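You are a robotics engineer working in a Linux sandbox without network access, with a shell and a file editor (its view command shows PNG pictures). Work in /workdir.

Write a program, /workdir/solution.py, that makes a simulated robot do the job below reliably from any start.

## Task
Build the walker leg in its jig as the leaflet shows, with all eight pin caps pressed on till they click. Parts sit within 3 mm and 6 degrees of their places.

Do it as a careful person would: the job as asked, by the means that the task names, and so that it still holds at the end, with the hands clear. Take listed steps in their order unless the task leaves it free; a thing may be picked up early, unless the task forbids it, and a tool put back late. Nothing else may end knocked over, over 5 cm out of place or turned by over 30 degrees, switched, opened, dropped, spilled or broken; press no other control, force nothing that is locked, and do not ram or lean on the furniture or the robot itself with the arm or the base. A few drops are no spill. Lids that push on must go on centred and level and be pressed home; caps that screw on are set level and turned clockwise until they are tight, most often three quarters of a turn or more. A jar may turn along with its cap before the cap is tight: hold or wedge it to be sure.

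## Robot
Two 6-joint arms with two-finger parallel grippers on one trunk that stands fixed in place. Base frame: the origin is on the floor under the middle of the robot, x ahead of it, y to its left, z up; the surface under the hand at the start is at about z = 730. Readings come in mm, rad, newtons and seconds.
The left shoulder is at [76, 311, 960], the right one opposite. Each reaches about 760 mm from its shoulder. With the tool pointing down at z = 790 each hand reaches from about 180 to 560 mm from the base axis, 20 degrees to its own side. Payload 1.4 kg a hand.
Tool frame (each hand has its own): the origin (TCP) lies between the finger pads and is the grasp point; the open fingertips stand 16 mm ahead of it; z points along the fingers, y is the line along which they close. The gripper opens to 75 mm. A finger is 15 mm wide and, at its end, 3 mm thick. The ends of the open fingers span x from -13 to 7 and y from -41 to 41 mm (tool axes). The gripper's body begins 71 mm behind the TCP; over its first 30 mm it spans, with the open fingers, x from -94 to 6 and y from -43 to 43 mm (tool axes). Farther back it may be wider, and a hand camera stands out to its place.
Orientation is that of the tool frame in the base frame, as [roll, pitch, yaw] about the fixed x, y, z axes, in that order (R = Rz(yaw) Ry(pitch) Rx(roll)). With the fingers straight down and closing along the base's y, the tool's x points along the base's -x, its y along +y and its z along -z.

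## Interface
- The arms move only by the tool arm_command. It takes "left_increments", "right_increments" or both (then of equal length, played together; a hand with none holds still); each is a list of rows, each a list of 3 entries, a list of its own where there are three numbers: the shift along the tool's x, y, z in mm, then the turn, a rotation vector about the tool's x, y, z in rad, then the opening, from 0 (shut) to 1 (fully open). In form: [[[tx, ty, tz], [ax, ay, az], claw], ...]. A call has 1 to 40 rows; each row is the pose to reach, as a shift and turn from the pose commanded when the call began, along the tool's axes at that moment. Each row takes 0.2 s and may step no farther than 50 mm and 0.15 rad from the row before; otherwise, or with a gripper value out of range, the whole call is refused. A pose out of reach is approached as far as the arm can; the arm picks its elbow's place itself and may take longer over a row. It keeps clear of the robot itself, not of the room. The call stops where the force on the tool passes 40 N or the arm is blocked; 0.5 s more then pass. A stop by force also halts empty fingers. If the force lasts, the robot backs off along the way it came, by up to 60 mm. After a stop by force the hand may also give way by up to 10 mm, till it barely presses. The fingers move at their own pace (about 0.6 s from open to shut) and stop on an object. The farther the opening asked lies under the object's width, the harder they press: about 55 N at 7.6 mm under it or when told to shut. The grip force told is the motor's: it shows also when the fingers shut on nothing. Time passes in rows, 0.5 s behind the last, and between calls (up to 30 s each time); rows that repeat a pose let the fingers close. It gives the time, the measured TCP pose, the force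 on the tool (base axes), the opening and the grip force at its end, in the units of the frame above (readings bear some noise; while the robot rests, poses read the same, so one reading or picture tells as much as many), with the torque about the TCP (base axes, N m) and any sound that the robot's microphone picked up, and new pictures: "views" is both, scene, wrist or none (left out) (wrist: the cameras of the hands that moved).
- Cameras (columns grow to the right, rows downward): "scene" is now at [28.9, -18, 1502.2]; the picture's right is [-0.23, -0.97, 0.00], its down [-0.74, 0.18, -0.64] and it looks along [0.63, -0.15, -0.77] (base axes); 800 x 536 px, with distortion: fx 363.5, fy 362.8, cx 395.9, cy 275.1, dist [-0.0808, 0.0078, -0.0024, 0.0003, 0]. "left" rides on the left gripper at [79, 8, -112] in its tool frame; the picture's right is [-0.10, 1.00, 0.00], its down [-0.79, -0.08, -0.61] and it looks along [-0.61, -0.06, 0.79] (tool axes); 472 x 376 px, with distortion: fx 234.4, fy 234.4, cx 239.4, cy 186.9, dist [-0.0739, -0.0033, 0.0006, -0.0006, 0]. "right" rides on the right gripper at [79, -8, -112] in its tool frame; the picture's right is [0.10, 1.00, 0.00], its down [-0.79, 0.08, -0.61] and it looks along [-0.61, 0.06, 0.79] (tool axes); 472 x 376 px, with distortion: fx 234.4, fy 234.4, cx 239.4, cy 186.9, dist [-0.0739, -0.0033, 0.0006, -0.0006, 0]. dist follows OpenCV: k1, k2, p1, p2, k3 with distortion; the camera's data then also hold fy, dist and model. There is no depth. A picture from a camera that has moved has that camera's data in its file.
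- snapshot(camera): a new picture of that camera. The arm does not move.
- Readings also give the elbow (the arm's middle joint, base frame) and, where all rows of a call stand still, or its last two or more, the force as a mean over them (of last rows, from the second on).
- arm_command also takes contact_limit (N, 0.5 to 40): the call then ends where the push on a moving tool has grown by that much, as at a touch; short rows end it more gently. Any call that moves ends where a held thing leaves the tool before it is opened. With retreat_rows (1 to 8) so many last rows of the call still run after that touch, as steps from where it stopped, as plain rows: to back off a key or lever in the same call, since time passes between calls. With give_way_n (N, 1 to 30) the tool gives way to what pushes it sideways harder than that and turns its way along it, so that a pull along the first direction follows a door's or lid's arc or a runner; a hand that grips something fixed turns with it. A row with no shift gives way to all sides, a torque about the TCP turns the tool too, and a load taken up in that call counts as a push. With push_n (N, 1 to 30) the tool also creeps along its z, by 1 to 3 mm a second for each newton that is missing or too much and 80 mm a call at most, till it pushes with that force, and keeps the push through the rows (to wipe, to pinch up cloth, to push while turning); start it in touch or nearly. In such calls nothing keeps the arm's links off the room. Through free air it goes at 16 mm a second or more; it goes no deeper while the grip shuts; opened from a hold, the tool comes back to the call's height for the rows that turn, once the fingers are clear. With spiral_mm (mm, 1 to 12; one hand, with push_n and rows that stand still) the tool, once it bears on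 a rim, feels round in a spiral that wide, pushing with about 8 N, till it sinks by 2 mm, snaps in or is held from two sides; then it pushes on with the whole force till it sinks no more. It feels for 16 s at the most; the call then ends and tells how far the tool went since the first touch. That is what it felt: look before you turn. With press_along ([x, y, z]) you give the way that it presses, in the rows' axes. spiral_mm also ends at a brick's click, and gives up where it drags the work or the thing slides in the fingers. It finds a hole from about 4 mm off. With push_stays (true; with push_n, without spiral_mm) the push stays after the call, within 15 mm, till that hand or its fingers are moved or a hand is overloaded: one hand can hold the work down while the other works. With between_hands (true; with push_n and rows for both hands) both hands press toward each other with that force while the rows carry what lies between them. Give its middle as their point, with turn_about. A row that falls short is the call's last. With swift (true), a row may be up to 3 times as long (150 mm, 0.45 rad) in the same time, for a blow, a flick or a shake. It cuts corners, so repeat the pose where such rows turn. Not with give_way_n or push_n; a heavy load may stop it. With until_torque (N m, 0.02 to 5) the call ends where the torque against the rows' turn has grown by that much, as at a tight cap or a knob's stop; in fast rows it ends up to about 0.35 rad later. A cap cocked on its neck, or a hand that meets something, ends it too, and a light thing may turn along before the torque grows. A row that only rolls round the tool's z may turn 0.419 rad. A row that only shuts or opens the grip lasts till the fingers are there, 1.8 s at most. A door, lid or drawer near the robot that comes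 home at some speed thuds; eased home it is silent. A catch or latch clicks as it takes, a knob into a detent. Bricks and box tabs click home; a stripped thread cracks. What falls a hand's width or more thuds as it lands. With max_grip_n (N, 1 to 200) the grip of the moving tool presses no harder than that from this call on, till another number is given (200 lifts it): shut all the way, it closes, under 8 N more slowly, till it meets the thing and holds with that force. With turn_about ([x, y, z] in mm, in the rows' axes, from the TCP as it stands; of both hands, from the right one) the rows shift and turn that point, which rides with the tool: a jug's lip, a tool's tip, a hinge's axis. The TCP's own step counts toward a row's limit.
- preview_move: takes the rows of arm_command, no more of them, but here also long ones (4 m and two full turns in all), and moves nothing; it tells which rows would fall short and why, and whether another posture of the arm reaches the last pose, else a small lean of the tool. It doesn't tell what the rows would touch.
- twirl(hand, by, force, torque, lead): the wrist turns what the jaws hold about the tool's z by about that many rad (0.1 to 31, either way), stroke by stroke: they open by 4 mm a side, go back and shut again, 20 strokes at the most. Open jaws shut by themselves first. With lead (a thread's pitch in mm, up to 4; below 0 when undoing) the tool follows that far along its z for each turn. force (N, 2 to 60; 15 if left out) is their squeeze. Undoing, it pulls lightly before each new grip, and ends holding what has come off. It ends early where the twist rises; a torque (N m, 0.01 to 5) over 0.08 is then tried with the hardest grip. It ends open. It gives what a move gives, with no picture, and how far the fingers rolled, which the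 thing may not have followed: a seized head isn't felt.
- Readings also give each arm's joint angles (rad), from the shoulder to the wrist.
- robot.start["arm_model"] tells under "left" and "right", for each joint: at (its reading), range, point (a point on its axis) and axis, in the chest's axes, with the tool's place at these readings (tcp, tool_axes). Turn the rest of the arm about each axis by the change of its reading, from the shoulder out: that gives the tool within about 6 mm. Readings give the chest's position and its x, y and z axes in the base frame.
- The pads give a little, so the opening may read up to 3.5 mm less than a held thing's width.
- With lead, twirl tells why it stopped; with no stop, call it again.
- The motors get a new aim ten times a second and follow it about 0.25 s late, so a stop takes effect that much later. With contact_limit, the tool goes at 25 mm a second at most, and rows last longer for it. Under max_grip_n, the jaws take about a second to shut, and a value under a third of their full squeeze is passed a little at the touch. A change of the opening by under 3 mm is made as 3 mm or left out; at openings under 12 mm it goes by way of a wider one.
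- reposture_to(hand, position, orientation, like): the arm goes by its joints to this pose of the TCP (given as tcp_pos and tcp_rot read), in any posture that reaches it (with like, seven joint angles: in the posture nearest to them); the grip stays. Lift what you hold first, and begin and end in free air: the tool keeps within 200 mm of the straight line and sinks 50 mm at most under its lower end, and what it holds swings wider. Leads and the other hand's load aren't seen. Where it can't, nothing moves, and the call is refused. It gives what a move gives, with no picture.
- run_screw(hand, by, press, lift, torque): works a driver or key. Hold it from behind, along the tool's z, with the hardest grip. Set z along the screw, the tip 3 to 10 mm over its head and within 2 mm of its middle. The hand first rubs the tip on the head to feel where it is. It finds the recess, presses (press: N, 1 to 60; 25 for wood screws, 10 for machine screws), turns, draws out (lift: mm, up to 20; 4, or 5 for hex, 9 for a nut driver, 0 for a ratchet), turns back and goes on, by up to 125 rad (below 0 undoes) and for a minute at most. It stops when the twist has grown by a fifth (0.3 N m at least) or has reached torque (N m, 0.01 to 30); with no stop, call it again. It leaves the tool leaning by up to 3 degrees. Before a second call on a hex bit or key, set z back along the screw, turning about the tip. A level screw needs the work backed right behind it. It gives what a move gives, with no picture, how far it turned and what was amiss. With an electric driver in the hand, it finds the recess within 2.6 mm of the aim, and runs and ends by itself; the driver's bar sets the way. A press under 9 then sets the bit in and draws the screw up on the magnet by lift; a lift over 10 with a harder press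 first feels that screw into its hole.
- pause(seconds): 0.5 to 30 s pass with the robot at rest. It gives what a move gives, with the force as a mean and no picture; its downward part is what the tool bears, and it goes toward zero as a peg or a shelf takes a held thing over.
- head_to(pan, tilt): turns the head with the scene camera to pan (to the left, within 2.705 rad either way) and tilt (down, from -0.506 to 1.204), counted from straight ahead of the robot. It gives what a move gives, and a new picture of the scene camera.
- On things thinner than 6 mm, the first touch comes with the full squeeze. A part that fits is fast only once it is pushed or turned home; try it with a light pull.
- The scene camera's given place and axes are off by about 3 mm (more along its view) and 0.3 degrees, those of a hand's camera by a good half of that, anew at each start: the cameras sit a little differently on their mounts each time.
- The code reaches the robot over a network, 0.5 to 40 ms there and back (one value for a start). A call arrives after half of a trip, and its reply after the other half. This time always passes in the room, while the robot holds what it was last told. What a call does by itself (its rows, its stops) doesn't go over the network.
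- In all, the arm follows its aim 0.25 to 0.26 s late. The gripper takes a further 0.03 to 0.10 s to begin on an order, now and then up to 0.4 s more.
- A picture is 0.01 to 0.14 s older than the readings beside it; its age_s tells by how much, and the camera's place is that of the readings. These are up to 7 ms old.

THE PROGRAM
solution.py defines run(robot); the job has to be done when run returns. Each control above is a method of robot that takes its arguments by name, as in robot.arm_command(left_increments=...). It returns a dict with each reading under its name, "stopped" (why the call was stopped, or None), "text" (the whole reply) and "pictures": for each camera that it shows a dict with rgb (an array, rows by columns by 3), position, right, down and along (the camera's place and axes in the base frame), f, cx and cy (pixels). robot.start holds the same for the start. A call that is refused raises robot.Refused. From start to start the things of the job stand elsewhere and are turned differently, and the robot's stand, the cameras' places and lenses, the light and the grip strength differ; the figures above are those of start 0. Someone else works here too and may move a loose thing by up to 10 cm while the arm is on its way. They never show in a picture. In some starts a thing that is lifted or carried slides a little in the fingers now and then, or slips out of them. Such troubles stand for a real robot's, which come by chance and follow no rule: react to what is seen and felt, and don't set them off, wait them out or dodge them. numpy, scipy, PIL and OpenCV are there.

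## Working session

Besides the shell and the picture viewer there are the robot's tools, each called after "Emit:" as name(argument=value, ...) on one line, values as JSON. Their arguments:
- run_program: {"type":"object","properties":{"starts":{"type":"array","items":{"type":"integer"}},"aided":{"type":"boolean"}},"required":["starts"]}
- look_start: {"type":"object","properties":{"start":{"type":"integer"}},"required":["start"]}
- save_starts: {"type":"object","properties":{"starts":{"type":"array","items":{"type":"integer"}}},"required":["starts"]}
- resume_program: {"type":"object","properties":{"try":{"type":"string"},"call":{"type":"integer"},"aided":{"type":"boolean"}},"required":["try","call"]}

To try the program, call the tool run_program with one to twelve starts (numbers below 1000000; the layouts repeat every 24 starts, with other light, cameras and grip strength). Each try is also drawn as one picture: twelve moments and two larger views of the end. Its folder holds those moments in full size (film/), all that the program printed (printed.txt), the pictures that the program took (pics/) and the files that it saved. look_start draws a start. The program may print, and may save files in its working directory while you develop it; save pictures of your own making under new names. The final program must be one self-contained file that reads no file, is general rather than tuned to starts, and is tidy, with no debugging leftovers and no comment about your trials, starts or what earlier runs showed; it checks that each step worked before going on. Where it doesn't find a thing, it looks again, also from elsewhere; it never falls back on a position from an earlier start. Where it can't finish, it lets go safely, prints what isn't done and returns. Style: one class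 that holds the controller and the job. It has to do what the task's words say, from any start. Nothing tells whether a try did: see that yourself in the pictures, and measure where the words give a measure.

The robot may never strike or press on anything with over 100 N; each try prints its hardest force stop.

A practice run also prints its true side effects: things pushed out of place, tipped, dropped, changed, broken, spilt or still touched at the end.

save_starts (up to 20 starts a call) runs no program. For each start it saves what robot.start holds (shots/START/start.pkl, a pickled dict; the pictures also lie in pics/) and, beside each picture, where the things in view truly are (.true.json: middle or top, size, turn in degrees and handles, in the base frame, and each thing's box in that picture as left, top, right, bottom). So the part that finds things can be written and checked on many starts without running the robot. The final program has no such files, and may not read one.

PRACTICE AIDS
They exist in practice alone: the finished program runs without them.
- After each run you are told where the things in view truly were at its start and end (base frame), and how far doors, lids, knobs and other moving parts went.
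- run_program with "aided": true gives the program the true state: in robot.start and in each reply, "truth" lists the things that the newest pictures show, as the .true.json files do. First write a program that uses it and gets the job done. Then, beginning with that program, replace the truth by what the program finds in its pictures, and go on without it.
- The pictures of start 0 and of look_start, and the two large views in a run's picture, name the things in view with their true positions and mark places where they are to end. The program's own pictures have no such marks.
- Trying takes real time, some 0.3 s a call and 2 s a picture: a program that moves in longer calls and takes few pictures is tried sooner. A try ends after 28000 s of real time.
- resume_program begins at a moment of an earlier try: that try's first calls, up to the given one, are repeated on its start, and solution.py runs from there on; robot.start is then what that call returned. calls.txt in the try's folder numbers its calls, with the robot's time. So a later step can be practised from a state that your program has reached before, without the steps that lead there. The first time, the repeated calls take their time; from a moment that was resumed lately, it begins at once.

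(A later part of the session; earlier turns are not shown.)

```bash
cd /workdir && cat src/00* src/10_geo.py src/20_shapes.py 2>/dev/null
```

```text
"""Builds the walker leg in its jig: blocks, sole, links and pin caps, in the leaflet's order.

Lengths are in mm, angles in rad. Poses are 4 x 4 matrices in the base frame unless said otherwise.
"""
from types import SimpleNamespace as Record

import cv2
import numpy as np
from scipy.spatial.transform import Rotation

X, Y, Z = np.eye(3)
TABLE, BOARD = 730.0, 742.0
BOARD_SIZE, JIG_SIZE = np.array([700.0, 320.0]), np.array([300.0, 118.0])


# ---------------------------------------------------------------- rigid motions

def rot(v):
    return cv2.Rodrigues(np.asarray(v, float))[0]


def about(axis, angle):
    """Rotations about a coordinate axis (0, 1, 2), for one angle or an array of them."""
    R = np.zeros(np.shape(angle) + (3, 3))
    i, j = (axis + 1) % 3, (axis + 2) % 3
    R[..., axis, axis] = 1
    R[..., i, i] = R[..., j, j] = np.cos(angle)
    R[..., j, i] = np.sin(angle)
    R[..., i, j] = -R[..., j, i]
    return R


def pose(p=(0, 0, 0), R=np.eye(3)):
    T = np.zeros(np.broadcast_shapes(np.shape(p)[:-1], np.shape(R)[:-2]) + (4, 4))
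    T[..., :3, :3], T[..., :3, 3], T[..., 3, 3] = R, p, 1
    return T


def inv(T):
    R = np.swapaxes(T[..., :3, :3], -1, -2)
    return pose(-(R @ T[..., :3, 3:])[..., 0], R)


def apply(T, points):
    """Points (n x 3) moved by one pose or by each of many."""
    return np.asarray(points, float) @ np.swapaxes(T[..., :3, :3], -1, -2) + T[..., None, :3, 3]


def shifted(T, d):
    return pose(T[..., :3, 3] + d, T[..., :3, :3])


def nudged(T, d):
    """T shifted by d[:3] and turned about its own origin by d[3:], both in the outer axes."""
    return pose(T[:3, 3] + d[:3], rot(d[3:]) @ T[:3, :3])


def gap(A, B):
    """The nudge that takes A to B."""
    return np.r_[B[:3, 3] - A[:3, 3], Rotation.from_matrix(B[:3, :3] @ A[:3, :3].T).as_rotvec()]


def norm(v):
    return np.linalg.norm(v, axis=-1)


def unit(v):
    return v / np.maximum(norm(v), 1e-9)[..., None]


def grid(*axes):
    return np.stack(np.meshgrid(*axes, indexing='ij'), -1).reshape(-1, len(axes))


# ---------------------------------------------------------------- the arm

LIMITS = np.array([[-2.583, -1.535, 0.4, -1.535, 0.035, -2.059], [3.019, 2.059, 2.95, 1.535, 3.106, 2.059]])
WRIST = np.array([-44, 0, -166.3])
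UPPER_ARM, FOREARM = 264.0, np.hypot(245, 60)
STICTION = np.array([2.3, 9.0, 7.0, 6.0, 4.5, 3.5]) * 1e-3
STIFFNESS = np.array([80, 80, 80, 11, 12, 12.0])
SHOULDER_PLAY = 2.5e-3
OPEN = 75.0


def shoulder(side):
    return np.array([60, 300 * side, 960.0])


def chain(side, q):
    """The tool's pose for six joint angles, and a point on each joint's axis and that axis."""
    q = np.moveaxis(q, -1, 0)
    steps = (((0, 0, 0), 2, -side, q[0]), ((20, 0, 0), 1, 1, q[1]), ((0, 0, UPPER_ARM), 1, 1, q[2] - np.pi / 2),
             ((245, 0, 60), 1, 1, q[3]), ((74, 0, 0), 2, side, q[4] - np.pi / 2), ((0, 0, 0), 0, -side, q[5]))
    p, R, points, axes = shoulder(side), np.eye(3), [], []
    for offset, axis, sense, angle in steps:
        p = p + R @ np.array(offset, float)
        R = R @ about(axis, sense * angle)
        points.append(p)
        axes.append(sense * R[..., axis])
    R = R @ about(1, np.pi / 2)
    return pose(p - R @ WRIST, R), points, axes


def forward(side, q):
    return chain(side, q)[0]


def inverse(side, T):
    """Joint angles for tool poses; where a pose is too far, those of the stretched arm."""
    w = T[..., :3, 3] + T[..., :3, :3] @ WRIST - shoulder(side)
    heading = np.arctan2(w[..., 1], w[..., 0])
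    R = about(2, -heading) @ T[..., :3, :3]
    swing, dip = np.arcsin(np.clip(R[..., 1, 2], -1, 1)), np.arctan2(-R[..., 2, 2], R[..., 0, 2])
    x = np.swapaxes(about(1, dip) @ about(2, swing), -1, -2) @ R[..., :1]
    out, up = norm(w[..., :2]) - 20 - 74 * np.cos(dip), w[..., 2] + 74 * np.sin(dip)
    d = np.clip(np.hypot(out, up), 20, UPPER_ARM + FOREARM - 0.01)
    lift = np.arctan2(out, up) - np.arccos((UPPER_ARM ** 2 + d * d - FOREARM ** 2) / (2 * UPPER_ARM * d))
    bend = np.arccos((d * d - UPPER_ARM ** 2 - FOREARM ** 2) / (2 * UPPER_ARM * FOREARM)) + np.arctan2(60, 245)
    return np.stack([-side * heading, lift, bend, dip - lift - bend + np.pi / 2, np.pi / 2 + side * swing,
                     -side * np.arctan2(x[..., 1, 0], -x[..., 2, 0])], -1)


def gravity(side, q):
    """Rough torque of the arm's weight on each joint, in tens of N m."""
    T, points, axes = chain(side, q)
    centres = [(points[j] + points[j + 1]) / 2 for j in (1, 2, 3)] + [points[4] + 75 * T[:3, 2]]
    loads = list(zip(centres, (13.7, 9.8, 4.4, 9.8), (1, 2, 3, 5)))
    return np.array([sum(w * (a[1] * (c - p)[0] - a[0] * (c - p)[1]) for c, w, last in loads if j <= last)
                     for j, (p, a) in enumerate(zip(points, axes))]) / 1e4


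def leverage(side, q, point):
    """The joints' torques, in N m, for each newton that the tool exerts at a point."""
    _, points, axes = chain(side, q)
    return np.cross(axes, point - np.array(points)) / 1000


def reach_margin(q):
    return np.minimum(q - LIMITS[0], LIMITS[1] - q).min(-1)


def slant(side, T):
    """A nudge for each mm of height over T that keeps all joints turning one way, so that their friction stays the same."""
    ways = np.c_[np.tile(unit(Z - T[2, 1] * T[:3, 1]), (27, 1)), 1.2e-3 * grid(*[(-1, 0, 1)] * 3)]
    near, far = (inverse(side, np.array([nudged(T, height * way) for way in ways])) for height in (10, 45))
    steady = (np.abs(near - inverse(side, T)) / STICTION).min(1)
    return ways[(steady + 20 * np.minimum(reach_margin(far) - 0.12, 0)).argmax()]


def tool_turn(heading, pitch=0.0, roll=0.0):
    """Fingers down, the camera on the side opposite the heading; pitch leans the fingers toward the heading."""
    return about(2, heading) @ about(1, -np.asarray(pitch)) @ about(0, roll) @ np.diag([-1.0, 1.0, -1.0])


def trunk_gap(T):
    """Rough room between the hand and the bar that carries the arms."""
    p = apply(T, [(0, 0, 0), (87, 0, -121), (-44, 0, -110), (-94, 0, -70), WRIST])
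    return (np.hypot(np.maximum(p[..., 0] - 150, 0), p[..., 2] - 850) - [63, 35, 89, 66, 60]).min(-1)


# What is estimated of each arm: joint offsets, joint sag under weight, the stand, the camera's mount,
# and a rest of error at the tool that holds only near the present posture.
OFFSET, SAG, STAND, MOUNT, REST = slice(0, 6), slice(6, 12), slice(12, 18), slice(18, 24), slice(24, 30)
ERROR_MEAN = np.r_[np.zeros(6), np.radians([0, 0.4, 0.7, 2, 4, 0]), np.zeros(18)]
ERROR_SPREAD = np.r_[np.radians([1.5, 1.5, 1.5, 3, 3, 3, 1e-3, 0.3, 0.4, 1.2, 2, 1e-3]), 7, 7, 5, np.radians([0.7] * 3),
                     [1.3] * 3, np.radians([0.2] * 3), [0.45] * 3, np.radians([0.12] * 3)]


def stand(side, error):
    return nudged(pose(shoulder(side)), error[STAND]) @ pose(-shoulder(side))


def true_tool(side, q, error, load):
    return nudged(stand(side, error) @ forward(side, q + error[OFFSET] + error[SAG] * load), error[REST])


def joints_for(side, T, error, load=0.0):
    """The joint readings at which the tool truly stands at T."""
    T = pose(T[..., :3, 3] - error[REST][:3], rot(-error[REST][3:]) @ T[..., :3, :3])
    return inverse(side, inv(stand(side, error)) @ T) - error[OFFSET] - error[SAG] * load


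# A finger's outline in the tool's x and z, and how thick it is along z.
FINGER = np.array([(7, -71), (7, 16), (-4.5, 16), (-27, -11), (-53, -35), (-75, -48), (-92, -53), (-94, -71)], float)


def thickness(z):
    return np.interp(z, [-71, -60, -9, 6, 16], [28, 27, 6.5, 3.3, 2])


def along(line, step):
    """Points along a polyline, at most a step apart."""
    return np.vstack([np.linspace(a, b, int(norm(b - a) / step) + 2) for a, b in zip(line, line[1:])])


def fingers(width, outline):
    x, z = outline.T
    return np.vstack([np.c_[x, side * (width / 2 + share * thickness(z)), z] for side in (-1, 1) for share in (0, 1)])


FINGER_END = along(np.array([(7, -20), (7, 16), (-4.5, 16), (-27, -11)]), 4)
FINGER_ROOT = np.vstack([along(np.array([(7, -35), (7, -71)]), 18), along(FINGER[3:], 18)[1:]])
HAND_BODY = np.vstack([grid([-94, -69, -44, -19, 6], [-48, -24, 0, 24, 48], [-71]),
                       grid([74], [-20, 0, 20], [-116]), grid([89], [-20, 0, 20], [-106]),
                       grid([101], [-20, 0, 20], [-122]), grid([30, 55], [0], [-116])])


# ---------------------------------------------------------------- shapes

def circle(x, y, r, n=24):
    a = np.arange(n) * 2 * np.pi / n
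    return np.c_[x + 1.004 * r * np.cos(a), y + 1.004 * r * np.sin(a)]


def outline(*corners):
    """A polygon; a corner given with a third number is rounded with that radius."""
    points = []
    for i, corner in enumerate(corners):
        p = np.array(corner[:2], float)
        if len(corner) == 2:
            points.append(p)
            continue
        a, b = unit(corners[i - 1][:2] - p), unit(corners[(i + 1) % len(corners)][:2] - p)
        points += [p + corner[2] * (a * (1 - np.sin(t)) + b * (1 - np.cos(t))) for t in np.linspace(0, np.pi / 2, 6)]
    return np.array(points)


def rounded(x, y, r):
    return outline((-x, -y, r), (x, -y, r), (x, y, r), (-x, y, r))


def chamfered(x, y, c):
    return outline((c - x, -y), (x, -y), (x, y), (c - x, y), (-x, y - c), (-x, c - y))


def shape(prisms, marks=(), step=2.0, tone=0):
    """Edge samples of a body made of prisms (rings, bottom, top, weight) with drawn marks (ring, height).

    The first ring of a prism is its outside, the others are holes. With tone, the top is known to be
    darker than the floors of the holes and brighter than the walls.
    """
    rows = []

    def edge(a, b, left, right, sharp, weight, tones=(0, 0)):
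        length = norm(b - a)
        n = max(1, int(length / step + 0.37))
        rows.extend(np.r_[a + u * (b - a), (b - a) / length, left, right, sharp, weight * min(1, length / n / step), tones]
                    for u in (np.arange(n) + 0.5) / n)

    for rings, bottom, top, weight in prisms:
        for hole, ring in enumerate(rings if weight else ()):
            ends = np.roll(ring, -1, 0)
            normals = np.cross(np.c_[unit(ends - ring), np.zeros(len(ring))], Z)
            for a, b, n, before in zip(ring, ends, normals, np.roll(normals, 1, 0)):
                edge(np.r_[a, top], np.r_[b, top], n, Z, True, weight, (-tone, tone * (hole > 0)))
                edge(np.r_[a, bottom], np.r_[b, bottom], n, -Z, True, weight, (tone, 0))
                edge(np.r_[a, bottom], np.r_[a, top], n, before, n @ before < 0.85, weight)
    for ring, z in marks:
        for a, b in zip(ring, np.roll(ring, -1, 0)):
            edge(np.r_[a, z], np.r_[b, z], Z, Z, True, 1)
    A = np.array(rows)
    walls = [(np.vstack(rings), np.vstack([np.roll(r, -1, 0) for r in rings]), bottom, top) for rings, bottom, top, _ in prisms]
    corners = [np.vstack([np.c_[rings[0], np.full(len(rings[0]), z)] for z in (bottom, top)]) for rings, bottom, top, _ in prisms]
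    return Record(points=A[:, :3], tangents=A[:, 3:6], left=A[:, 6:9], right=A[:, 9:12], sharp=A[:, 12] > 0,
                  weights=A[:, 13], tones=A[:, 14:], walls=walls, corners=corners, hull=np.vstack(corners))


def block(ring, pins, marks=()):
    return shape([([ring], 0, 16, 1)] + [([circle(x, y, 3, 16)], 16, 30.7, 0.4) for x, y in pins], marks)


def link(span):
    a = np.linspace(-np.pi / 2, np.pi / 2, 11)
    end = np.c_[span / 2 + 7 * np.cos(a), 7 * np.sin(a)]
    return shape([([np.vstack([end, -end])] + [circle(x, 0, 3.5, 16)[::-1] for x in (-span / 2, span / 2)], 0, 8, 1)])


# The leg as the leaflet shows it, in the jig's frame.
POCKET_FLOOR, JIG_TOP, BLOCK_TOP, LINK_TOP, PIN_TOP = 13.0, 18.0, 29.0, 37.0, 45.0
SEATS = {'hip': (-102.5, -11), 'knee': (-4, 15), 'foot': (106, 1.5), 'sole': (126, 2)}
PINS = {'hip': [(13.5, -17), (13.5, 17)], 'knee': [(-15, -17), (-15, 17), (15, -17), (15, 17)],
        'foot': [(-9, -29.5), (-9, 4.5)]}
FOOT_POCKET = outline((85.5, -38.5, 3), (125.7, -38.5), (125.7, -40.9), (135.9, -40.9), (135.9, 44.9), (125.7, 44.9),
                      (125.7, 41.5), (118.7, 41.5), (108.1, 16.5), (85.5, 16.5, 3))
POCKETS = [chamfered(25, 27.5, 9.3) + SEATS['hip'], rounded(26.5, 27.5, 6.7) + SEATS['knee'], FOOT_POCKET]
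SHAPES = {
    'board': shape([([rounded(*BOARD_SIZE / 2, 1)], TABLE - BOARD, 0, 1)], step=5),
    'jig': shape([([rounded(150, 59, 6)] + [ring[::-1] for ring in POCKETS], POCKET_FLOOR, JIG_TOP, 1),
                  ([rounded(150, 59, 6)], 0, POCKET_FLOOR, 0)], step=3, tone=1),
    'hip': block(chamfered(24.5, 27, 9), PINS['hip'], [(circle(-9.5, 0, 8), 16)]),
    'knee': block(rounded(26, 27, 6), PINS['knee'], [(circle(0, 0, 8), 16)]),
    'foot': block(outline((-20, -39.5, 3), (20, -39.5, 3), (20, -19.3), (10.6, -23.05), (10.6, -1.95), (20, -5.7),
                          (20, 39.5), (13, 39.5), (2.3, 14.5), (-20, 14.5, 3)), PINS['foot']),
    'sole': shape([([outline((0.4, -42), (9, -42, 2), (9, 42, 2), (0.4, 42), (0.4, -7), (-9, -3), (-9, -23), (0.4, -19))], 0, 16, 1)]),
    'thigh': link(np.hypot(70, 26)),
    'shin': link(np.hypot(86, 26)),
    'cap': shape([([circle(0, 0, 6.8)], 0, 11.3, 1)], step=1.0),
}
```

```bash
cd /workdir && cat src/30_vision.py src/40_plan.py
```

```text
# ---------------------------------------------------------------- fitting shapes to pictures

SIGHT = unit(np.array([-0.36, 0, 0.93]))  # a line of sight that passes the fingers, in the tool's axes


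def heightened(rgb):
    """The picture with more contrast between grey and green, for dark parts differ from the board in little else."""
    green = cv2.GaussianBlur(np.float32(rgb) @ np.float32([-0.5, 1, -0.5]), (0, 0), 0.6)
    return rgb + np.clip(green, -6, 26)[..., None] * np.float32([-0.6, 1.2, -0.6])


def make_view(picture):
    """A picture with its camera's data; 'free' marks the pixels that may be used."""
    U, _, V = np.linalg.svd(np.c_[picture['right'], picture['down'], picture['along']])
    rgb = np.ascontiguousarray(picture['rgb'], np.uint8)
    free = np.zeros(rgb.shape[:2], bool)
    free[3:-3, 3:-3] = True
    return Record(rgb=rgb, image=heightened(rgb), free=free, T=pose(picture['position'], U @ V), maps=None,
                  f=np.array([picture['f'], picture.get('fy', picture['f'])]), c=np.array([picture['cx'], picture['cy']]),
                  dist=np.array(picture.get('dist', np.zeros(5)), float))


def project(view, points):
    p = (points - view.T[:3, 3]) @ view.T[:3, :3]
    x, y = np.moveaxis(np.clip(p[..., :2] / np.maximum(p[..., 2:], 1e-3), -5, 5), -1, 0)
    r = np.minimum(x * x + y * y, 2.2)
    k1, k2, p1, p2, k3 = view.dist
    g = 1 + r * (k1 + r * (k2 + r * k3))
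    return np.stack([x * g + 2 * p1 * x * y + p2 * (r + 2 * x * x), y * g + p1 * (r + 2 * y * y) + 2 * p2 * x * y], -1) * view.f + view.c


def rays(view, pixels):
    K = np.array([[view.f[0], 0, view.c[0]], [0, view.f[1], view.c[1]], [0, 0, 1]])
    a = cv2.undistortPoints(np.asarray(pixels, float).reshape(-1, 1, 2), K, view.dist)[:, 0]
    return unit(np.c_[a, np.ones(len(a))]) @ view.T[:3, :3].T


def on_plane(view, pixels, z):
    d = rays(view, pixels)
    return view.T[:3, 3] + d * ((z - view.T[2, 3]) / np.minimum(d[:, 2], -0.02))[:, None]


def at(image, pixels):
    """The image's values at the nearest pixels."""
    u, v = np.moveaxis(np.round(pixels).astype(int), -1, 0)
    return image[np.clip(v, 0, image.shape[0] - 1), np.clip(u, 0, image.shape[1] - 1)]


def fill(image, polygon, value=1):
    cv2.fillPoly(image, [np.round(np.clip(polygon, -4000, 4000) * 16).astype(np.int32)], value, shift=4)


def convex(points):
    return cv2.convexHull(np.asarray(points, np.float32))[:, 0]


def disc(radius):
    return cv2.getStructuringElement(cv2.MORPH_ELLIPSE, (2 * radius + 1, 2 * radius + 1))


def mask_hand(view, tool, width):
    """Takes the fingers and the gripper's body out of a hand camera's free pixels."""
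    mask = np.zeros(view.free.shape, np.uint8)
    for side in (0, 1):
        for (x0, z0), (x1, z1) in zip(FINGER[2:], FINGER[3:]):
            piece = fingers(width, np.array([(7, z0), (x0, z0), (x1, z1), (7, z1)])).reshape(2, -1, 3)[side]
            fill(mask, convex(project(view, apply(tool, piece))))
    fill(mask, convex(project(view, apply(tool, grid([-94, 7], [-66, 0, 66], [-66, -150])))))
    view.free &= cv2.dilate(mask, disc(4)) == 0


def hidden(body, points, eye):
    """Which of the points the body hides from the eye (all in the body's frame)."""
    far = norm(eye - points)
    D = (eye - points) / far[:, None]
    rise = np.where(np.abs(D[:, 2]) < 1e-6, 1e-6, D[:, 2])
    out = np.zeros(len(points), bool)
    for A, B, bottom, top in body.walls:
        t0, t1 = (bottom + 0.05 - points[:, 2]) / rise, (top - 0.05 - points[:, 2]) / rise
        enter, leave = np.maximum(np.minimum(t0, t1), 0.6), np.minimum(np.maximum(t0, t1), far)
        c = (A.min(0) + A.max(0)) / 2
        miss = np.abs(D[:, 0] * (c[1] - points[:, 1]) - D[:, 1] * (c[0] - points[:, 0]))
        k = np.flatnonzero((leave > enter) & (miss <= norm(A - c).max() * norm(D[:, :2])) & ~out)
        if not len(k):
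            continue
        p, d = points[k, :2], D[k, :2]
        n = np.c_[-d[:, 1], d[:, 0]]
        a, b = (n @ ends.T - (n * p).sum(1)[:, None] for ends in (A, B))
        i, j = np.nonzero((a > 0) != (b > 0))
        crossing = A[j] + (B[j] - A[j]) * (a[i, j] / (a[i, j] - b[i, j]))[:, None]
        t = ((crossing - p[i]) * d[i]).sum(1) / (d[i] ** 2).sum(1)
        before = np.bincount(i, t < enter[k][i], len(k))
        within = np.bincount(i, (t >= enter[k][i]) & (t <= leave[k][i]), len(k))
        out[k] = (before % 2 == 1) | (within > 0)
    return out


def seen_edges(view, bodies, others=()):
    """The edge samples of the bodies, each a (shape, pose), that the camera sees past them and the others."""
    rows = []
    for body, T in bodies:
        to_eye = apply(inv(T), [view.T[:3, 3]]) - body.points
        left, right = (body.left * to_eye).sum(1) > 0, (body.right * to_eye).sum(1) > 0
        k = (left != right) | (left & right & body.sharp)
        rows.append(np.c_[apply(T, body.points[k]), body.tangents[k] @ T[:3, :3].T, body.weights[k],
                          np.where(left[k], body.tones[k, 0], body.tones[k, 1])])
    edges = np.vstack(rows)
    edges = edges[((edges[:, :3] - view.T[:3, 3]) @ view.T[:3, 2] > 20) & at(view.free, project(view, edges[:, :3]))]
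    for body, T in [*bodies, *others]:
        edges = edges[~hidden(body, apply(inv(T), edges[:, :3]), apply(inv(T), [view.T[:3, 3]])[0])]
    return edges


def trace(view, edges, motion):
    """Moved edge samples: their places, pixels, normals in the picture and weights."""
    points = apply(motion, edges[:, :3])
    pixels = project(view, points)
    t = project(view, points + 0.1 * edges[:, 3:6] @ motion[:3, :3].T) - pixels
    return points, pixels, unit(np.c_[-t[:, 1], t[:, 0]]), edges[:, 6] * np.minimum(1, 15 * norm(t))


def find_edges(view, pixels, normals, reach, tones):
    """Offset along the normal and strength of the likeliest edge near each pixel."""
    s = np.arange(-np.ceil(reach) - 2, np.ceil(reach) + 2.1, 0.5)
    line = (pixels[:, None] + s[:, None] * normals[:, None]).astype(np.float32)
    aside = np.c_[normals[:, 1], -normals[:, 0]].astype(np.float32)[:, None]
    profile = sum(cv2.remap(view.image, line + a * aside, None, cv2.INTER_CUBIC, borderMode=cv2.BORDER_REPLICATE) for a in (-1, 0, 1)) / 3
    slope = (profile[:, 3:] + profile[:, 2:-1] / 2 - profile[:, 1:-2] / 2 - profile[:, :-3]) / 1.75
    g, s = norm(slope), (s[3:] + s[:-3]) / 2
    peak = (g[:, 1:-1] >= g[:, :-2]) & (g[:, 1:-1] > g[:, 2:]) & (slope[:, 1:-1].sum(2) * tones[:, None] >= 0)
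    score = peak * np.sqrt(np.maximum(g[:, 1:-1] - 3, 0)) * np.exp(-0.5 * (s[1:-1] / (0.7 * reach)) ** 2)
    i, j = np.arange(len(g)), score.argmax(1) + 1
    offset = s[j] + 0.25 * (g[i, j - 1] - g[i, j + 1]) / np.minimum(g[i, j - 1] - 2 * g[i, j] + g[i, j + 1], -1e-6)
    before, after = profile[i, j - 1].mean(1), profile[i, j + 4].mean(1)
    offset -= 0.35 * (before - after) / (before + after + 1)  # bright areas bleed into dark ones
    found = score[i, j - 1] > 0
    return offset * found, g[i, j] * found


def belief(shift, turn, axes=np.eye(3)):
    """Information on a nudge, from its spreads along and about the given axes."""
    A = np.kron(np.eye(2), axes)
    return A @ np.diag(np.r_[np.broadcast_to(shift, 3), np.broadcast_to(turn, 3)] ** -2.0) @ A.T


FINE, COARSE = (3, 2, 2, 1.5, 1.5), (8, 6, 5, 4, 3, 2, 2, 1.5, 1.5)


def fit(view, bodies, T, prior, reaches=FINE, others=(), start=None):
    """Fits a rigid group of (shape, pose in the group) to the picture's edges, held to T by the prior.

    Gives the pose, the share of its edges that were found there, their number and the information won.
    """
    expected, T = T, T if start is None else start
    for i, reach in enumerate(reaches):
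        if i % 3 == 0:
            edges, back = seen_edges(view, [(body, T @ inner) for body, inner in bodies], others), inv(T)
        if len(edges) < 8:
            return Record(T=T, score=0.0, all_round=0.0, count=0.0, info=prior)
        points, pixels, normals, weights = trace(view, edges, T @ back)
        offset, strength = find_edges(view, pixels, normals, reach, edges[:, 7])
        G = np.stack([((project(view, points + 0.1 * axis) - pixels) * normals).sum(1) * 10 for axis in (X, Y, Z)], 1)
        J = np.c_[G, np.cross(points - T[:3, 3], G)]
        trust, step, pull = weights * strength ** 2 / (strength ** 2 + 150), np.zeros(6), prior @ gap(T, expected)
        for _ in range(3):
            w = trust / (1 + ((offset - J @ step) / (0.25 * reach)) ** 2)
            info = J.T @ (J * w[:, None]) + prior
            step = np.linalg.solve(info, J.T @ (w * offset) + pull)
        T = nudged(T, step)
    hits = trust * np.exp(-0.5 * ((offset - J @ step) / 0.6) ** 2)
    outward = normals * np.sign((normals * (pixels - pixels.mean(0))).sum(1))[:, None]
    side = np.round(np.arctan2(outward[:, 1], outward[:, 0]) * 3 / np.pi).astype(int) % 6
    evenly = 1 / (np.bincount(side, weights)[side] + 4)
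    return Record(T=T, score=hits.sum() / weights.sum(), all_round=hits @ evenly / (weights @ evenly), count=weights.sum(), info=info)


def slide(view, bodies, T, reach):
    """The pose, swung about the camera, whose edges best meet the picture's within so many pixels; and how well."""
    if view.maps is None:
        smooth = cv2.GaussianBlur(view.image, (0, 0), 0.8)
        gx, gy = cv2.Sobel(smooth, -1, 1, 0) / 8, cv2.Sobel(smooth, -1, 0, 1) / 8
        g = [norm(gx * np.cos(a) + gy * np.sin(a)) for a in np.arange(8) * np.pi / 8]
        g = [np.maximum(g[i] - g[i - 4], 0) ** 2 for i in range(8)]
        view.maps = np.pad([cv2.GaussianBlur(np.float32(e / (e + 60) * view.free), (0, 0), 1.0) for e in g], ((0, 0), (60, 60), (60, 60)))
    edges = seen_edges(view, [(body, T @ inner) for body, inner in bodies])
    if len(edges) < 8:
        return T, 0.0
    _, pixels, normals, weights = trace(view, edges, np.eye(4))
    bins = np.round(np.arctan2(normals[:, 1], normals[:, 0]) * 8 / np.pi).astype(int) % 8
    votes = sum(w * view.maps[b, v - reach:v + reach + 1, u - reach:u + reach + 1]
                for b, (u, v), w in zip(bins, pixels.round().astype(int) + 60, weights))
    middle = np.average(pixels, 0, weights)
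    a, b = rays(view, [middle, middle + np.unravel_index(votes.argmax(), votes.shape)[::-1] - reach])
    eye = view.T[:3, 3]
    return pose(eye, rot(np.cross(a, b))) @ pose(-eye) @ T, votes.max() / weights.sum()


# ---------------------------------------------------------------- how the parts can be held and laid down

PAD = np.array([1.0, 0.0, 11.0])


def inside(body, points, margin):
    """Which points (any array of them, in the body's frame) lie over the margin deep in the body."""
    hit = np.zeros(points.shape[:-1], bool)
    for A, _, bottom, top in body.walls:
        plan = np.zeros((480, 480), np.uint8)
        fill(plan, A * 4 + 240)
        plan = cv2.erode(plan, disc(round(4 * margin)))
        hit |= (at(plan, points[..., :2] * 4 + 240) > 0) & (points[..., 2] > bottom + margin) & (points[..., 2] < top - margin)
    return hit


def pinches(body, axis, low, high, centre, penalty=0.0):
    """Tool poses in a part's frame that close along an axis on the box from low to high, with a cost for each."""
    low, high, a = np.array(low, float), np.array(high, float), np.eye(3)[axis]
    width = (high - low) @ a
    low, high = low + a * width / 2, high - a * width / 2
    middle, half = (low + high) / 2, (high - low) / 2
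    face = middle + grid(*[np.linspace(-h, h, int(min(2 * h, 40)) + 1) for h in half])
    spots = middle + grid(*[np.linspace(-h, h, 2 * int(h / 1.5) + 1) if h < 9.5 else np.linspace(-h, h, 7) * min(0.9, 18 / h) for h in half])
    base = np.c_[np.cross(a, np.roll(a, 1)), a, np.roll(a, 1)]
    R = np.vstack([about(axis, np.arange(48) * np.pi / 24) @ base @ about(2, flip) for flip in (0, np.pi)])
    G = pose(spots[:, None] - R @ PAD, R).reshape(-1, 4, 4)
    p = apply(inv(G), face)
    touch = (p[..., 2] < 16) & (p[..., 2] > -12) & (p[..., 0] < 7) & (p[..., 0] > -4.5 - 0.85 * (16 - p[..., 2]))
    area = touch.mean(1) * np.prod(np.delete(high - low, axis))
    lever = touch @ face / np.maximum(touch.sum(1), 1)[:, None] - centre
    ample = min(150, 0.75 * np.prod(np.delete(high - low, axis)))
    cost = penalty + 4 * np.maximum(1 - area / ample, 0) ** 2 + (norm(lever - np.outer(lever @ a, a)) / 16) ** 2
    keep = area > 0.25 * ample
    keep[keep] = ~inside(body, apply(G[keep], fingers(width + 1, along(FINGER[:5], 3))), 0.25).any(1)
    return G[keep], np.full(keep.sum(), width), cost[keep]


def resting(body, R):
    """The pose of a body turned by R with its lowest point on the ground and its middle over the origin."""
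    p = body.hull @ R.T
    return pose(-np.r_[(p.min(0) + p.max(0))[:2] / 2, p[:, 2].min()], R)


def kind_of(name, centre, boxes, symmetries=(np.eye(3),), lays=(np.eye(3),), sides=(), topples=()):
    """All that is known of a kind of part.

    boxes: where it can be pinched; lays: the attitudes it may be put down in; sides: others that it may be found in;
    topples: further leans from which it falls into the first of these.
    """
    body, centre = SHAPES[name], np.array(centre, float)
    grasps, widths, costs = (np.concatenate(a) for a in zip(*[pinches(body, *box[:3], centre, *box[3:]) for box in boxes]))
    leans = [(np.eye(3), 0.0)] + [(R, 3.0) for R in topples]
    return Record(name=name, body=body, centre=centre, grasps=grasps, widths=widths, costs=costs,
                  radius=norm(body.hull[:, :2]).max(), rests=[resting(body, R) for R in (*lays, *sides)],
                  symmetries=np.array([pose(centre, R) @ pose(-centre) for R in symmetries]),
                  lays=[(resting(body, lean @ R), resting(body, R), cost) for R in lays for lean, cost in leans])


def catalogue():
    quarter, half, upright = np.pi / 2, np.pi, np.eye(3)
    ends = [about(0, half)] + [about(axis, a) for axis in (0, 1) for a in (-quarter, quarter)]
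    tips = [about(axis, a) for axis in (0, 1) for a in (-0.25, 0.25)]
    kinds = [
        kind_of('hip', (0.5, 0, 8), [(0, (-24.5, -17, 0), (24.5, 17, 16)), (1, (-15, -27, 0), (24, 27, 16))], sides=ends, topples=tips),
        kind_of('knee', (0, 0, 8), [(0, (-26, -20, 0), (26, 20, 16)), (1, (-20, -27, 0), (20, 27, 16))],
                (upright, about(2, half)), sides=ends, topples=tips),
        kind_of('foot', (0, -8, 8), [(0, (-20, -36, 0), (20, -20, 16), 0.3), (0, (-20, -5, 0), (20, 11, 16)),
                                     (1, (-17, -39.5, 0), (1, 14.5, 16))], sides=ends, topples=tips),
        kind_of('sole', (3, -3, 8), [(0, (-9, -22, 0), (9, -4, 16)), (0, (0.4, -2, 0), (9, 24, 16), 0.5),
                                     (1, (-9, -23, 0), (-2, -3, 16), 2), (2, (0.4, -20, 0), (9, 14, 16), 1)],
                lays=(upright, about(1, quarter)), sides=(about(0, half), about(0, -0.21) @ about(1, -quarter)), topples=tips[2:]),
        kind_of('cap', (0, 0, 6), [(1, (-3, -7, 0), (3, 7, 12)), (2, (-5, -5, 0), (5, 5, 12), 2)], about(2, np.arange(24) * half / 12),
                lays=(upright, about(1, quarter)), topples=[about(1, a) for a in (-0.3, 0.3)])]
    for name in ('thigh', 'shin'):
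        kinds.append(kind_of(name, (0, 0, 4), [(1, (-34, -7, 0), (34, 7, 8)), (2, (-30, -7, 0), (30, 7, 8), 1)],
                             [upright] + [about(axis, half) for axis in range(3)], 
                             sides=(about(0, quarter),), topples=[about(0, a) for a in (-0.85, 0.85)] + tips[2:]))
    return {kind.name: kind for kind in kinds}


# ---------------------------------------------------------------- room for the hand

def relief_pixels(points):
    return points[..., :2] + [0, 750]


def relief_of(patches):
    """Maps of the height of what stands on the table, from (outline, height) patches: a sharp one and a blunt one."""
    heights = np.full((1500, 950), TABLE, np.float32)
    for ring, height in sorted(patches, key=lambda patch: patch[1]):
        fill(heights, relief_pixels(ring), float(height))
    return Record(sharp=cv2.dilate(heights, disc(1)), blunt=cv2.dilate(heights, np.ones((19, 19), np.uint8)))


def patches_of(body, T):
    if T[2, 2] > 0.995:
        return [(p, p[:, 2].max()) for p in (apply(T, c[len(c) // 2:]) for c in body.corners)]
    return [(convex(p[:, :2]), p[:, 2].max()) for p in (apply(T, c) for c in body.corners)]


def headroom(heights, points):
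    ground = at(heights, relief_pixels(points)) if np.ndim(heights) else heights
    return (points[..., 2] - ground).min(-1)


def hand_room(relief, T, width):
    """Height of the fingertips, and of the rest of the hand, over what lies below them."""
    def spread(outline):
        sides = np.repeat([-0.5, 0.5], 2 * len(outline))[:, None]
        return apply(T, fingers(0, outline)) + sides * (np.asarray(width)[..., None] * T[..., :3, 1])[..., None, :]
    return (headroom(relief.sharp, spread(FINGER_END)),
            np.minimum(headroom(relief.blunt, spread(FINGER_ROOT)), headroom(relief.blunt, apply(T, HAND_BODY))))


FLAT = Record(sharp=0.0, blunt=0.0)


def room_cost(relief, T, width, play):
    """Cost of the closeness of a hand to the things around while it opens from a width by so much."""
    tips, body = np.minimum(hand_room(relief, T, width), hand_room(relief, T, np.minimum(width + play, OPEN)))
    cost = (np.maximum(2.5 - tips, 0) / 1.5) ** 2 + (np.maximum(14 - body, 0) / 7) ** 2
    return np.where((tips > 0.5) & (body > 3.5), cost, np.inf)


def posture_cost(side, error, T, rise, care=1.0):
    """Cost of the postures that tool poses call for, there and so much higher; infinite where there is none."""
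    cost = np.full(T.shape[:-2], np.inf)
    down = T[..., 2, 2] < -0.5
    T = T[down]
    q, above = joints_for(side, T, error, TYPICAL_LOAD), joints_for(side, shifted(T, rise * Z), error, TYPICAL_LOAD)
    margin, trunk = np.minimum(reach_margin(q), reach_margin(above) + 0.02), trunk_gap(T)
    price = (care * (2.5 * np.arccos(np.minimum(-T[:, 2, 2], 1)) ** 2 + (np.maximum(0.95 - q[:, 2], 0) / 0.4) ** 2)
             + (np.maximum(0.2 - margin, 0) / 0.12) ** 2 + (np.maximum(35 - trunk, 0) / 20) ** 2 + (np.maximum(q[:, 2] - 2.55, 0) / 0.2) ** 2)
    cost[down] = np.where((margin > 0.035) & (trunk > -5), price, np.inf)
    return cost


TYPICAL_LOAD = np.array([0, 1.05, 0.45, 0.03, 0, 0])
REGRASP_COST = 6.0


def cheapest_of_each_turn(grasps, costs):
    order = np.argsort(costs)[:np.isfinite(costs).sum()]
    return order[np.sort(np.unique(np.round(grasps[order, :3, 1:3].reshape(-1, 6), 3) + 0.0, axis=0, return_index=True)[1])][:40]


def seats_of_leg():
    """Each part's seat in the jig's frame, in the leaflet's order."""
    seats = [(name, pose((*SEATS[name], POCKET_FLOOR))) for name in ('hip', 'knee', 'foot', 'sole')]
    pins = np.vstack([np.add(PINS[name], SEATS[name]) for name in ('hip', 'knee', 'foot')])
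    for name, i in (('thigh', 0), ('thigh', 1), ('shin', 4), ('shin', 5)):
        dx, dy = pins[i + 2] - pins[i]
        seats.append((name, pose((*(pins[i] + pins[i + 2]) / 2, BLOCK_TOP), about(2, np.arctan2(dy, dx)))))
    seats += [('cap', pose((*pin, LINK_TOP))) for pin in pins]
    return [Record(name=name, T=T, filled=False) for name, T in seats]
```

```bash
cd /workdir && cat src/45_survey.py src/55_entry.py
```

```text
# ---------------------------------------------------------------- finding things on the table

CELL = 2.0
CELLS = grid(np.arange(130, 860, CELL), np.arange(-750, 750, CELL)).reshape(-1, 750, 2)
HUES = {'knee': (0.36, 0.17), 'foot': (0.08, 0.14), 'thigh': (-0.38, 0.17), 'shin': (np.pi, 0.4)}
FOOTPRINTS = {'hip': (42, 42), 'knee': (42, 42), 'foot': (54, 30), 'sole': (70, 10), 'thigh': (76, 9), 'shin': (90, 9)}


def tints(rgb):
    """Brightness, greenness and warmth of colours, on a logarithmic scale."""
    return np.log(np.float32(rgb) + 8) @ np.float32([(1 / 3, -0.5, 1), (1 / 3, 1, 0), (1 / 3, -0.5, -1)])


def ramp(value, low, high):
    return np.clip((value - low) / (high - low), 0, 1)


def likeness(tint, name):
    """How well tints agree with the colour of a kind of part."""
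    vivid = norm(tint[..., 1:])
    if name not in HUES:
        return ramp(vivid, 0.45, 0.25)
    hue, spread = HUES[name]
    off = np.angle((tint[..., 2] + 1j * tint[..., 1]) * np.exp(-1j * hue))
    return ramp(vivid, 0.3, 0.7) * np.exp(-0.5 * (off / spread) ** 2)


def greenness(tint):
    return ramp(tint[..., 1], 0.07, 0.14) * (np.abs(tint[..., 2]) < 0.4)


def window(board, xy, reach):
    """Cells about a place, in rows along the board's sides."""
    u, v = (np.arange(-r, r + 1, CELL) for r in np.broadcast_to(reach, 2))
    return (xy + grid(u, v) @ board[:2, :2].T).reshape(len(u), len(v), 2)


def from_above(view, cells, z):
    """The picture's tints over the cells at a height, which cells it shows, and their pixels."""
    points = np.dstack([cells, np.full(cells.shape[:2], z)])
    pixels = np.float32(project(view, points))
    shown = at(view.free, pixels) & (unit(points - view.T[:3, 3]) @ view.T[:3, 2] > 0.58)
    return tints(cv2.remap(view.rgb, pixels, None, cv2.INTER_LINEAR)), shown, pixels


def beyond(T, size, xy):
    """How far places lie beyond the sides of a rectangle about a pose, along each of its axes."""
    return np.abs((xy - T[:2, 3]) @ T[:2, :2]) - np.divide(size, 2)


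def stencil(size, yaw):
    reach = np.ceil(norm(np.array(size)) / 2 / CELL) * CELL
    line = np.arange(-reach, reach + 1, CELL)
    return np.float32(ramp(-beyond(pose(R=about(2, yaw)), size, grid(line, line)), -CELL / 2, CELL / 2).prod(-1)).reshape(len(line), -1)


def best_rectangle(weights, size, z):
    """The pose of the rectangle that covers the most weight, and the mean weight under it."""
    def best(yaws):
        sums = [cv2.filter2D(np.float32(weights), -1, stencil(size, yaw), borderType=cv2.BORDER_CONSTANT) for yaw in yaws]
        k = np.argmax([s.max() for s in sums])
        return yaws[k], sums[k]

    yaw, sums = best(best(np.arange(0, np.pi, np.pi / 18))[0] + np.linspace(-0.1, 0.1, 17))
    return pose((*CELLS[sums > sums.max() - 0.5].mean(0), z), about(2, yaw)), sums.max() * CELL ** 2 / np.prod(size)


def levelled(T, z):
    return pose((*T[:2, 3], z), about(2, np.arctan2(T[1, 0], T[0, 0])))


def find_board(view):
    tint, shown, _ = from_above(view, CELLS, BOARD)
    board, share = best_rectangle((greenness(tint) - 0.3) * shown, BOARD_SIZE, BOARD)
    return board if share > 0.15 else None


def find_jig(view, board, built):
    """The jig's pose as the head camera shows it, or None."""
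    tint, shown, _ = from_above(view, CELLS, BOARD + 10)
    weights = np.where((beyond(board, BOARD_SIZE, CELLS).max(-1) < 0) & shown, 0.6 - greenness(tint), 0)
    T, share = best_rectangle(weights, JIG_SIZE, BOARD)
    prior = belief((5, 5, 0.3), (0.002, 0.002, 0.03))
    found = max((fit(view, built, T @ pose(R=about(2, yaw)), prior, (3, 3) + FINE) for yaw in (0, np.pi)), key=lambda f: f.score)
    return levelled(found.T, BOARD) if share > 0.25 and found.score > 0.2 else None


def silhouette(view, bodies, grow=0):
    """The pixels that the bodies, each a (shape, pose), cover."""
    mask = np.zeros(view.free.shape, np.uint8)
    for body, T in bodies:
        for corners in body.corners:
            lower, upper = np.split(project(view, apply(T, corners)), 2)
            for polygon in (lower, upper, *np.stack([lower, upper, np.roll(upper, 1, 0), np.roll(lower, 1, 0)], 1)):
                fill(mask, polygon)
    return (cv2.dilate if grow > 0 else cv2.erode)(mask, disc(abs(grow))) > 0


def oddness(tint, shown):
    """How much each cell differs both from its row and from its column, as the long edges of board and table do not."""
    differences = []
    for axis in (0, 1):
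        padded = np.pad(np.where(shown[..., None], tint, np.inf), [(48, 48) if i == axis else (0, 0) for i in range(3)], constant_values=np.inf)
        line = np.sort([np.take(padded, k + np.arange(tint.shape[axis]), axis) for k in range(0, 97, 6)], 0)
        ground = np.take_along_axis(line, np.isfinite(line).sum(0)[None] // 2 % 17, 0)[0]
        differences.append(norm((tint - ground) * [1, 3, 1]))
    return ramp(np.minimum(*differences), 0.06, 0.22) * shown


def find_leads(view, cells, board, standing, names):
    """Places where a picture suggests loose parts of these kinds, the likeliest first."""
    tint, shown, pixels = from_above(view, cells, BOARD + 7)
    tint = cv2.GaussianBlur(tint, (0, 0), 0.6)
    shown &= ~at(silhouette(view, standing, 2), pixels)
    vivid = cv2.dilate(np.uint8(norm(tint[..., 1:]) > 0.55), disc(3)) > 0
    green = np.float32(greenness(tint) * (shown & ~vivid))[..., None] + 1e-4
    lighter, greener, _ = np.moveaxis(tint - cv2.GaussianBlur(green * tint, (0, 0), 20) / cv2.GaussianBlur(green, (0, 0), 20)[..., None], -1, 0)
    grey = oddness(tint, shown) * ramp(-greener, 0.03, 0.09) * ~vivid if {'hip', 'sole'} & set(names) else 0
    shade = {'hip': grey * ramp(lighter, 0, 0.3), 'sole': grey * ramp(lighter, 0.8, 0.45)}
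    leads = []
    for name in names:
        if name == 'cap':
            light = cv2.GaussianBlur(tint[..., 0], (0, 0), 1.2)
            ring = np.sort([np.roll(light, np.round(7.5 * about(2, a)[:2, 0]).astype(int), (0, 1)) for a in np.arange(12) * np.pi / 6], 0)
            score = (np.minimum(ring[1] - light, 0.7) * 1.4 + 0.1 * (ring[6] - light)) * likeness(cv2.blur(tint, (5, 5)), name)
            score *= ramp(cv2.blur(lighter, (3, 3)), 0.3, -0.1)
        else:
            match, size = np.float32(likeness(tint, name) * shade.get(name, 1) * shown), FOOTPRINTS[name]
            score = np.full(match.shape, -1.0)
            for yaw in np.arange(0, np.pi, np.pi / (4 if size[1] > 20 else 14)):
                core, near, far = (stencil(np.add(size, grow), yaw) for grow in (0, 26, 44))
                core, near, far = ((cv2.filter2D(match, -1, k, borderType=cv2.BORDER_CONSTANT), k.sum()) for k in (core, near, far))
                score = np.maximum(score, core[0] / core[1] - 1.5 * (far[0] - near[0]) / (far[1] - near[1]))
        score = score * shown * ramp(beyond(board, BOARD_SIZE, cells).max(-1), 140, 40)
        peaks = score * (score >= cv2.dilate(score, disc(5)))
        for _ in range(14 if name == 'cap' else 5):
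            i = np.unravel_index(peaks.argmax(), peaks.shape)
            if peaks[i] > 0.15:
                leads.append(Record(name=name, xy=cells[i], score=peaks[i]))
            peaks[norm(cells - cells[i]) < (13 if name == 'cap' else 24)] = 0
    return sorted(leads, key=lambda lead: -lead.score)


def ways_to_lie(kind, R, xy, platforms):
    """How a part turned by R may lie about a place: flat on a platform, flat beside it or tipped over an edge of it.

    A platform is (pose, size, height of its top, height of the ground). Gives attitudes, heights and beliefs.
    """
    for T, size, top, ground in platforms:
        out = beyond(T, size, xy)
        if out.max() < 15:
            yield R, top, belief((6, 6, 1.5), (0.015, 0.015, 0.1))
        if out.max() > -10 and ground == TABLE:
            yield R, ground, belief((6, 6, 1.5), (0.015, 0.015, 0.1))
        for axis in (0, 1):
            away = T[:3, axis] * np.sign((xy - T[:2, 3]) @ T[:2, axis])
            half = np.ptp(kind.body.hull @ R.T @ away) / 2
            if -15 < out[axis] < half + 10 and out[1 - axis] < 15 and half > 10:
                tilt = np.arcsin(min((top - ground) / (half + np.clip(out[axis], 0.1 * half, 0.9 * half)), 0.6))
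                yield rot(tilt * np.cross(Z, away)) @ R, ground, belief((6, 6, 2.5), (0.05, 0.12, 0.1), np.c_[away, np.cross(Z, away), Z])


def misfit(kind, T, platforms):
    """By how many mm a part in a pose would sink into a platform or have its weight on the wrong side of an edge."""
    points, centre = apply(T, kind.body.hull), apply(T, [kind.centre])[0]
    lowest, worst = points[:, 2].min(), 0.0
    for P, size, top, ground in platforms:
        out = beyond(P, size, centre[:2]).max()
        if abs(lowest - top) < 5:
            worst = max(worst, out)
        elif lowest < top:
            worst = max(worst, -out, np.minimum(top - points[:, 2] - 1.5, -beyond(P, size, points[:, :2]).max(1)).max())
    return worst


def in_line(view, T, centre, point):
    """T shifted, at its height, so that the camera sees its centre in line with a point."""
    eye, centre = view.T[:3, 3], apply(T, [centre])[0]
    return shifted(T, eye + (point - eye) * (centre[2] - eye[2]) / (point[2] - eye[2]) - centre)


def board_tint(view, pixel):
    """The tint of the board near a pixel."""
    tint = tints(view.rgb[::4, ::4])
    far = norm(grid(*[np.arange(0, n, 4) for n in view.free.shape])[:, ::-1] - pixel).reshape(tint.shape[:2])
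    weights = greenness(tint) * (norm(tint[..., 1:]) < 0.45) / (far + 20) ** 3 + 1e-12
    return np.tensordot(weights, tint, 2) / weights.sum()


def colour_match(view, kind, T):
    """How well the colours within and about a part's outline agree with it."""
    inner, near, far = (silhouette(view, [(kind.body, T)], grow) & view.free for grow in (-2, 2, 5))
    if not inner.any() or not (far & ~near).any():
        return 0.0
    inner, outer = tints(view.rgb[inner]), tints(view.rgb[far & ~near])
    if kind.name in HUES:
        return ramp(likeness(inner, kind.name).mean() - likeness(outer, kind.name).mean(), 0.1, 0.45)
    lighter, greener, warmer = (inner - board_tint(view, project(view, T[:3, 3]))).T
    view.stats = [*np.percentile(lighter, (10, 50, 90)), *np.percentile(greener, (50, 85)), *np.percentile(warmer, (15, 50, 85)), np.median(outer[:, 0]) - np.percentile(inner[:, 0], 15)]
    return 1.0


def appraise(view, kind, T, prior, platforms, others, reaches=(4, 3) + FINE):
    """Fits a part near a pose; the fit's merit tells how well edges, colours and support agree."""
    found = fit(view, [(kind.body, np.eye(4))], T, prior, reaches, others)
    found.colour, found.misfit = colour_match(view, kind, found.T), misfit(kind, found.T, platforms)
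    found.stats = getattr(view, 'stats', None)
    found.merit = (found.score + found.all_round) / 2 * found.colour - 0.03 * max(found.misfit - 1.5, 0)
    return found


def identify(view, kind, xy, rests, platforms, others):
    """The ways in which a part of a kind may lie about a place, as fits, the likeliest first."""
    fits = []
    for number, rest in enumerate(rests):
        alike = (kind.symmetries[:, :3, :3] @ rest[2, :3] @ rest[2, :3] > 0.999).sum()
        families = {}
        for yaw in np.arange(0, 2 * np.pi / alike - 1e-6, min(5 / kind.radius, 0.2)):
            for R, level, prior in ways_to_lie(kind, about(2, yaw) @ rest[:3, :3], xy, platforms):
                T = in_line(view, shifted(resting(kind.body, R), (*xy, level)), kind.centre, np.r_[xy, BOARD + 7])
                swung, vote = slide(view, [(kind.body, np.eye(4))], T, 7 if kind.name == 'cap' else 20)
                T = in_line(view, T, kind.centre, apply(swung, [kind.centre])[0])
                families.setdefault((level, R[2] @ rest[2, :3] > 0.999), []).append((vote - 0.01 * misfit(kind, T, platforms), T, prior))
        for key, family in families.items():
            for vote, T, prior in sorted(family, key=lambda guess: -guess[0])[:3]:
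                fits.append(appraise(view, kind, T, prior, platforms, others))
                fits[-1].merit -= 0.06 * (number > 0)
                fits[-1].prior, fits[-1].key, fits[-1].rest = prior, key, number
    return sorted(fits, key=lambda found: -found.merit)


# ---------------------------------------------------------------- how each part goes into its seat

SOLE_PROUD = 10.0

# depth: how far the part sinks from the first touch. A part without a lead-in comes tilted by lean about the corner
# low, off toward the middle of its pocket, and is then slid into the pocket's corner and set level.
ENTRIES = {
    'hip': Record(depth=5, low=(-20, -22.5, 0), lean=(0.06, -0.06, 0), toward=(-1, -1, 0), push=7),
    'knee': Record(depth=5, low=(-24, -25, 0), lean=(0.06, -0.06, 0), toward=(-1, -1, 0), push=7),
    'foot': Record(depth=5, low=(-19, -38.5, 0), lean=(0.06, -0.06, 0), toward=(-1, -1, 0), push=7),
    'sole': Record(depth=16, low=(-9, -3, 0), lean=(-0.1, 0, 0), toward=(-0.8, 1, 0), push=5),
    'thigh': Record(depth=15, low=None, push=5),
    'shin': Record(depth=15, low=None, push=5),
    'cap': Record(depth=7, low=None, push=24),
}
```

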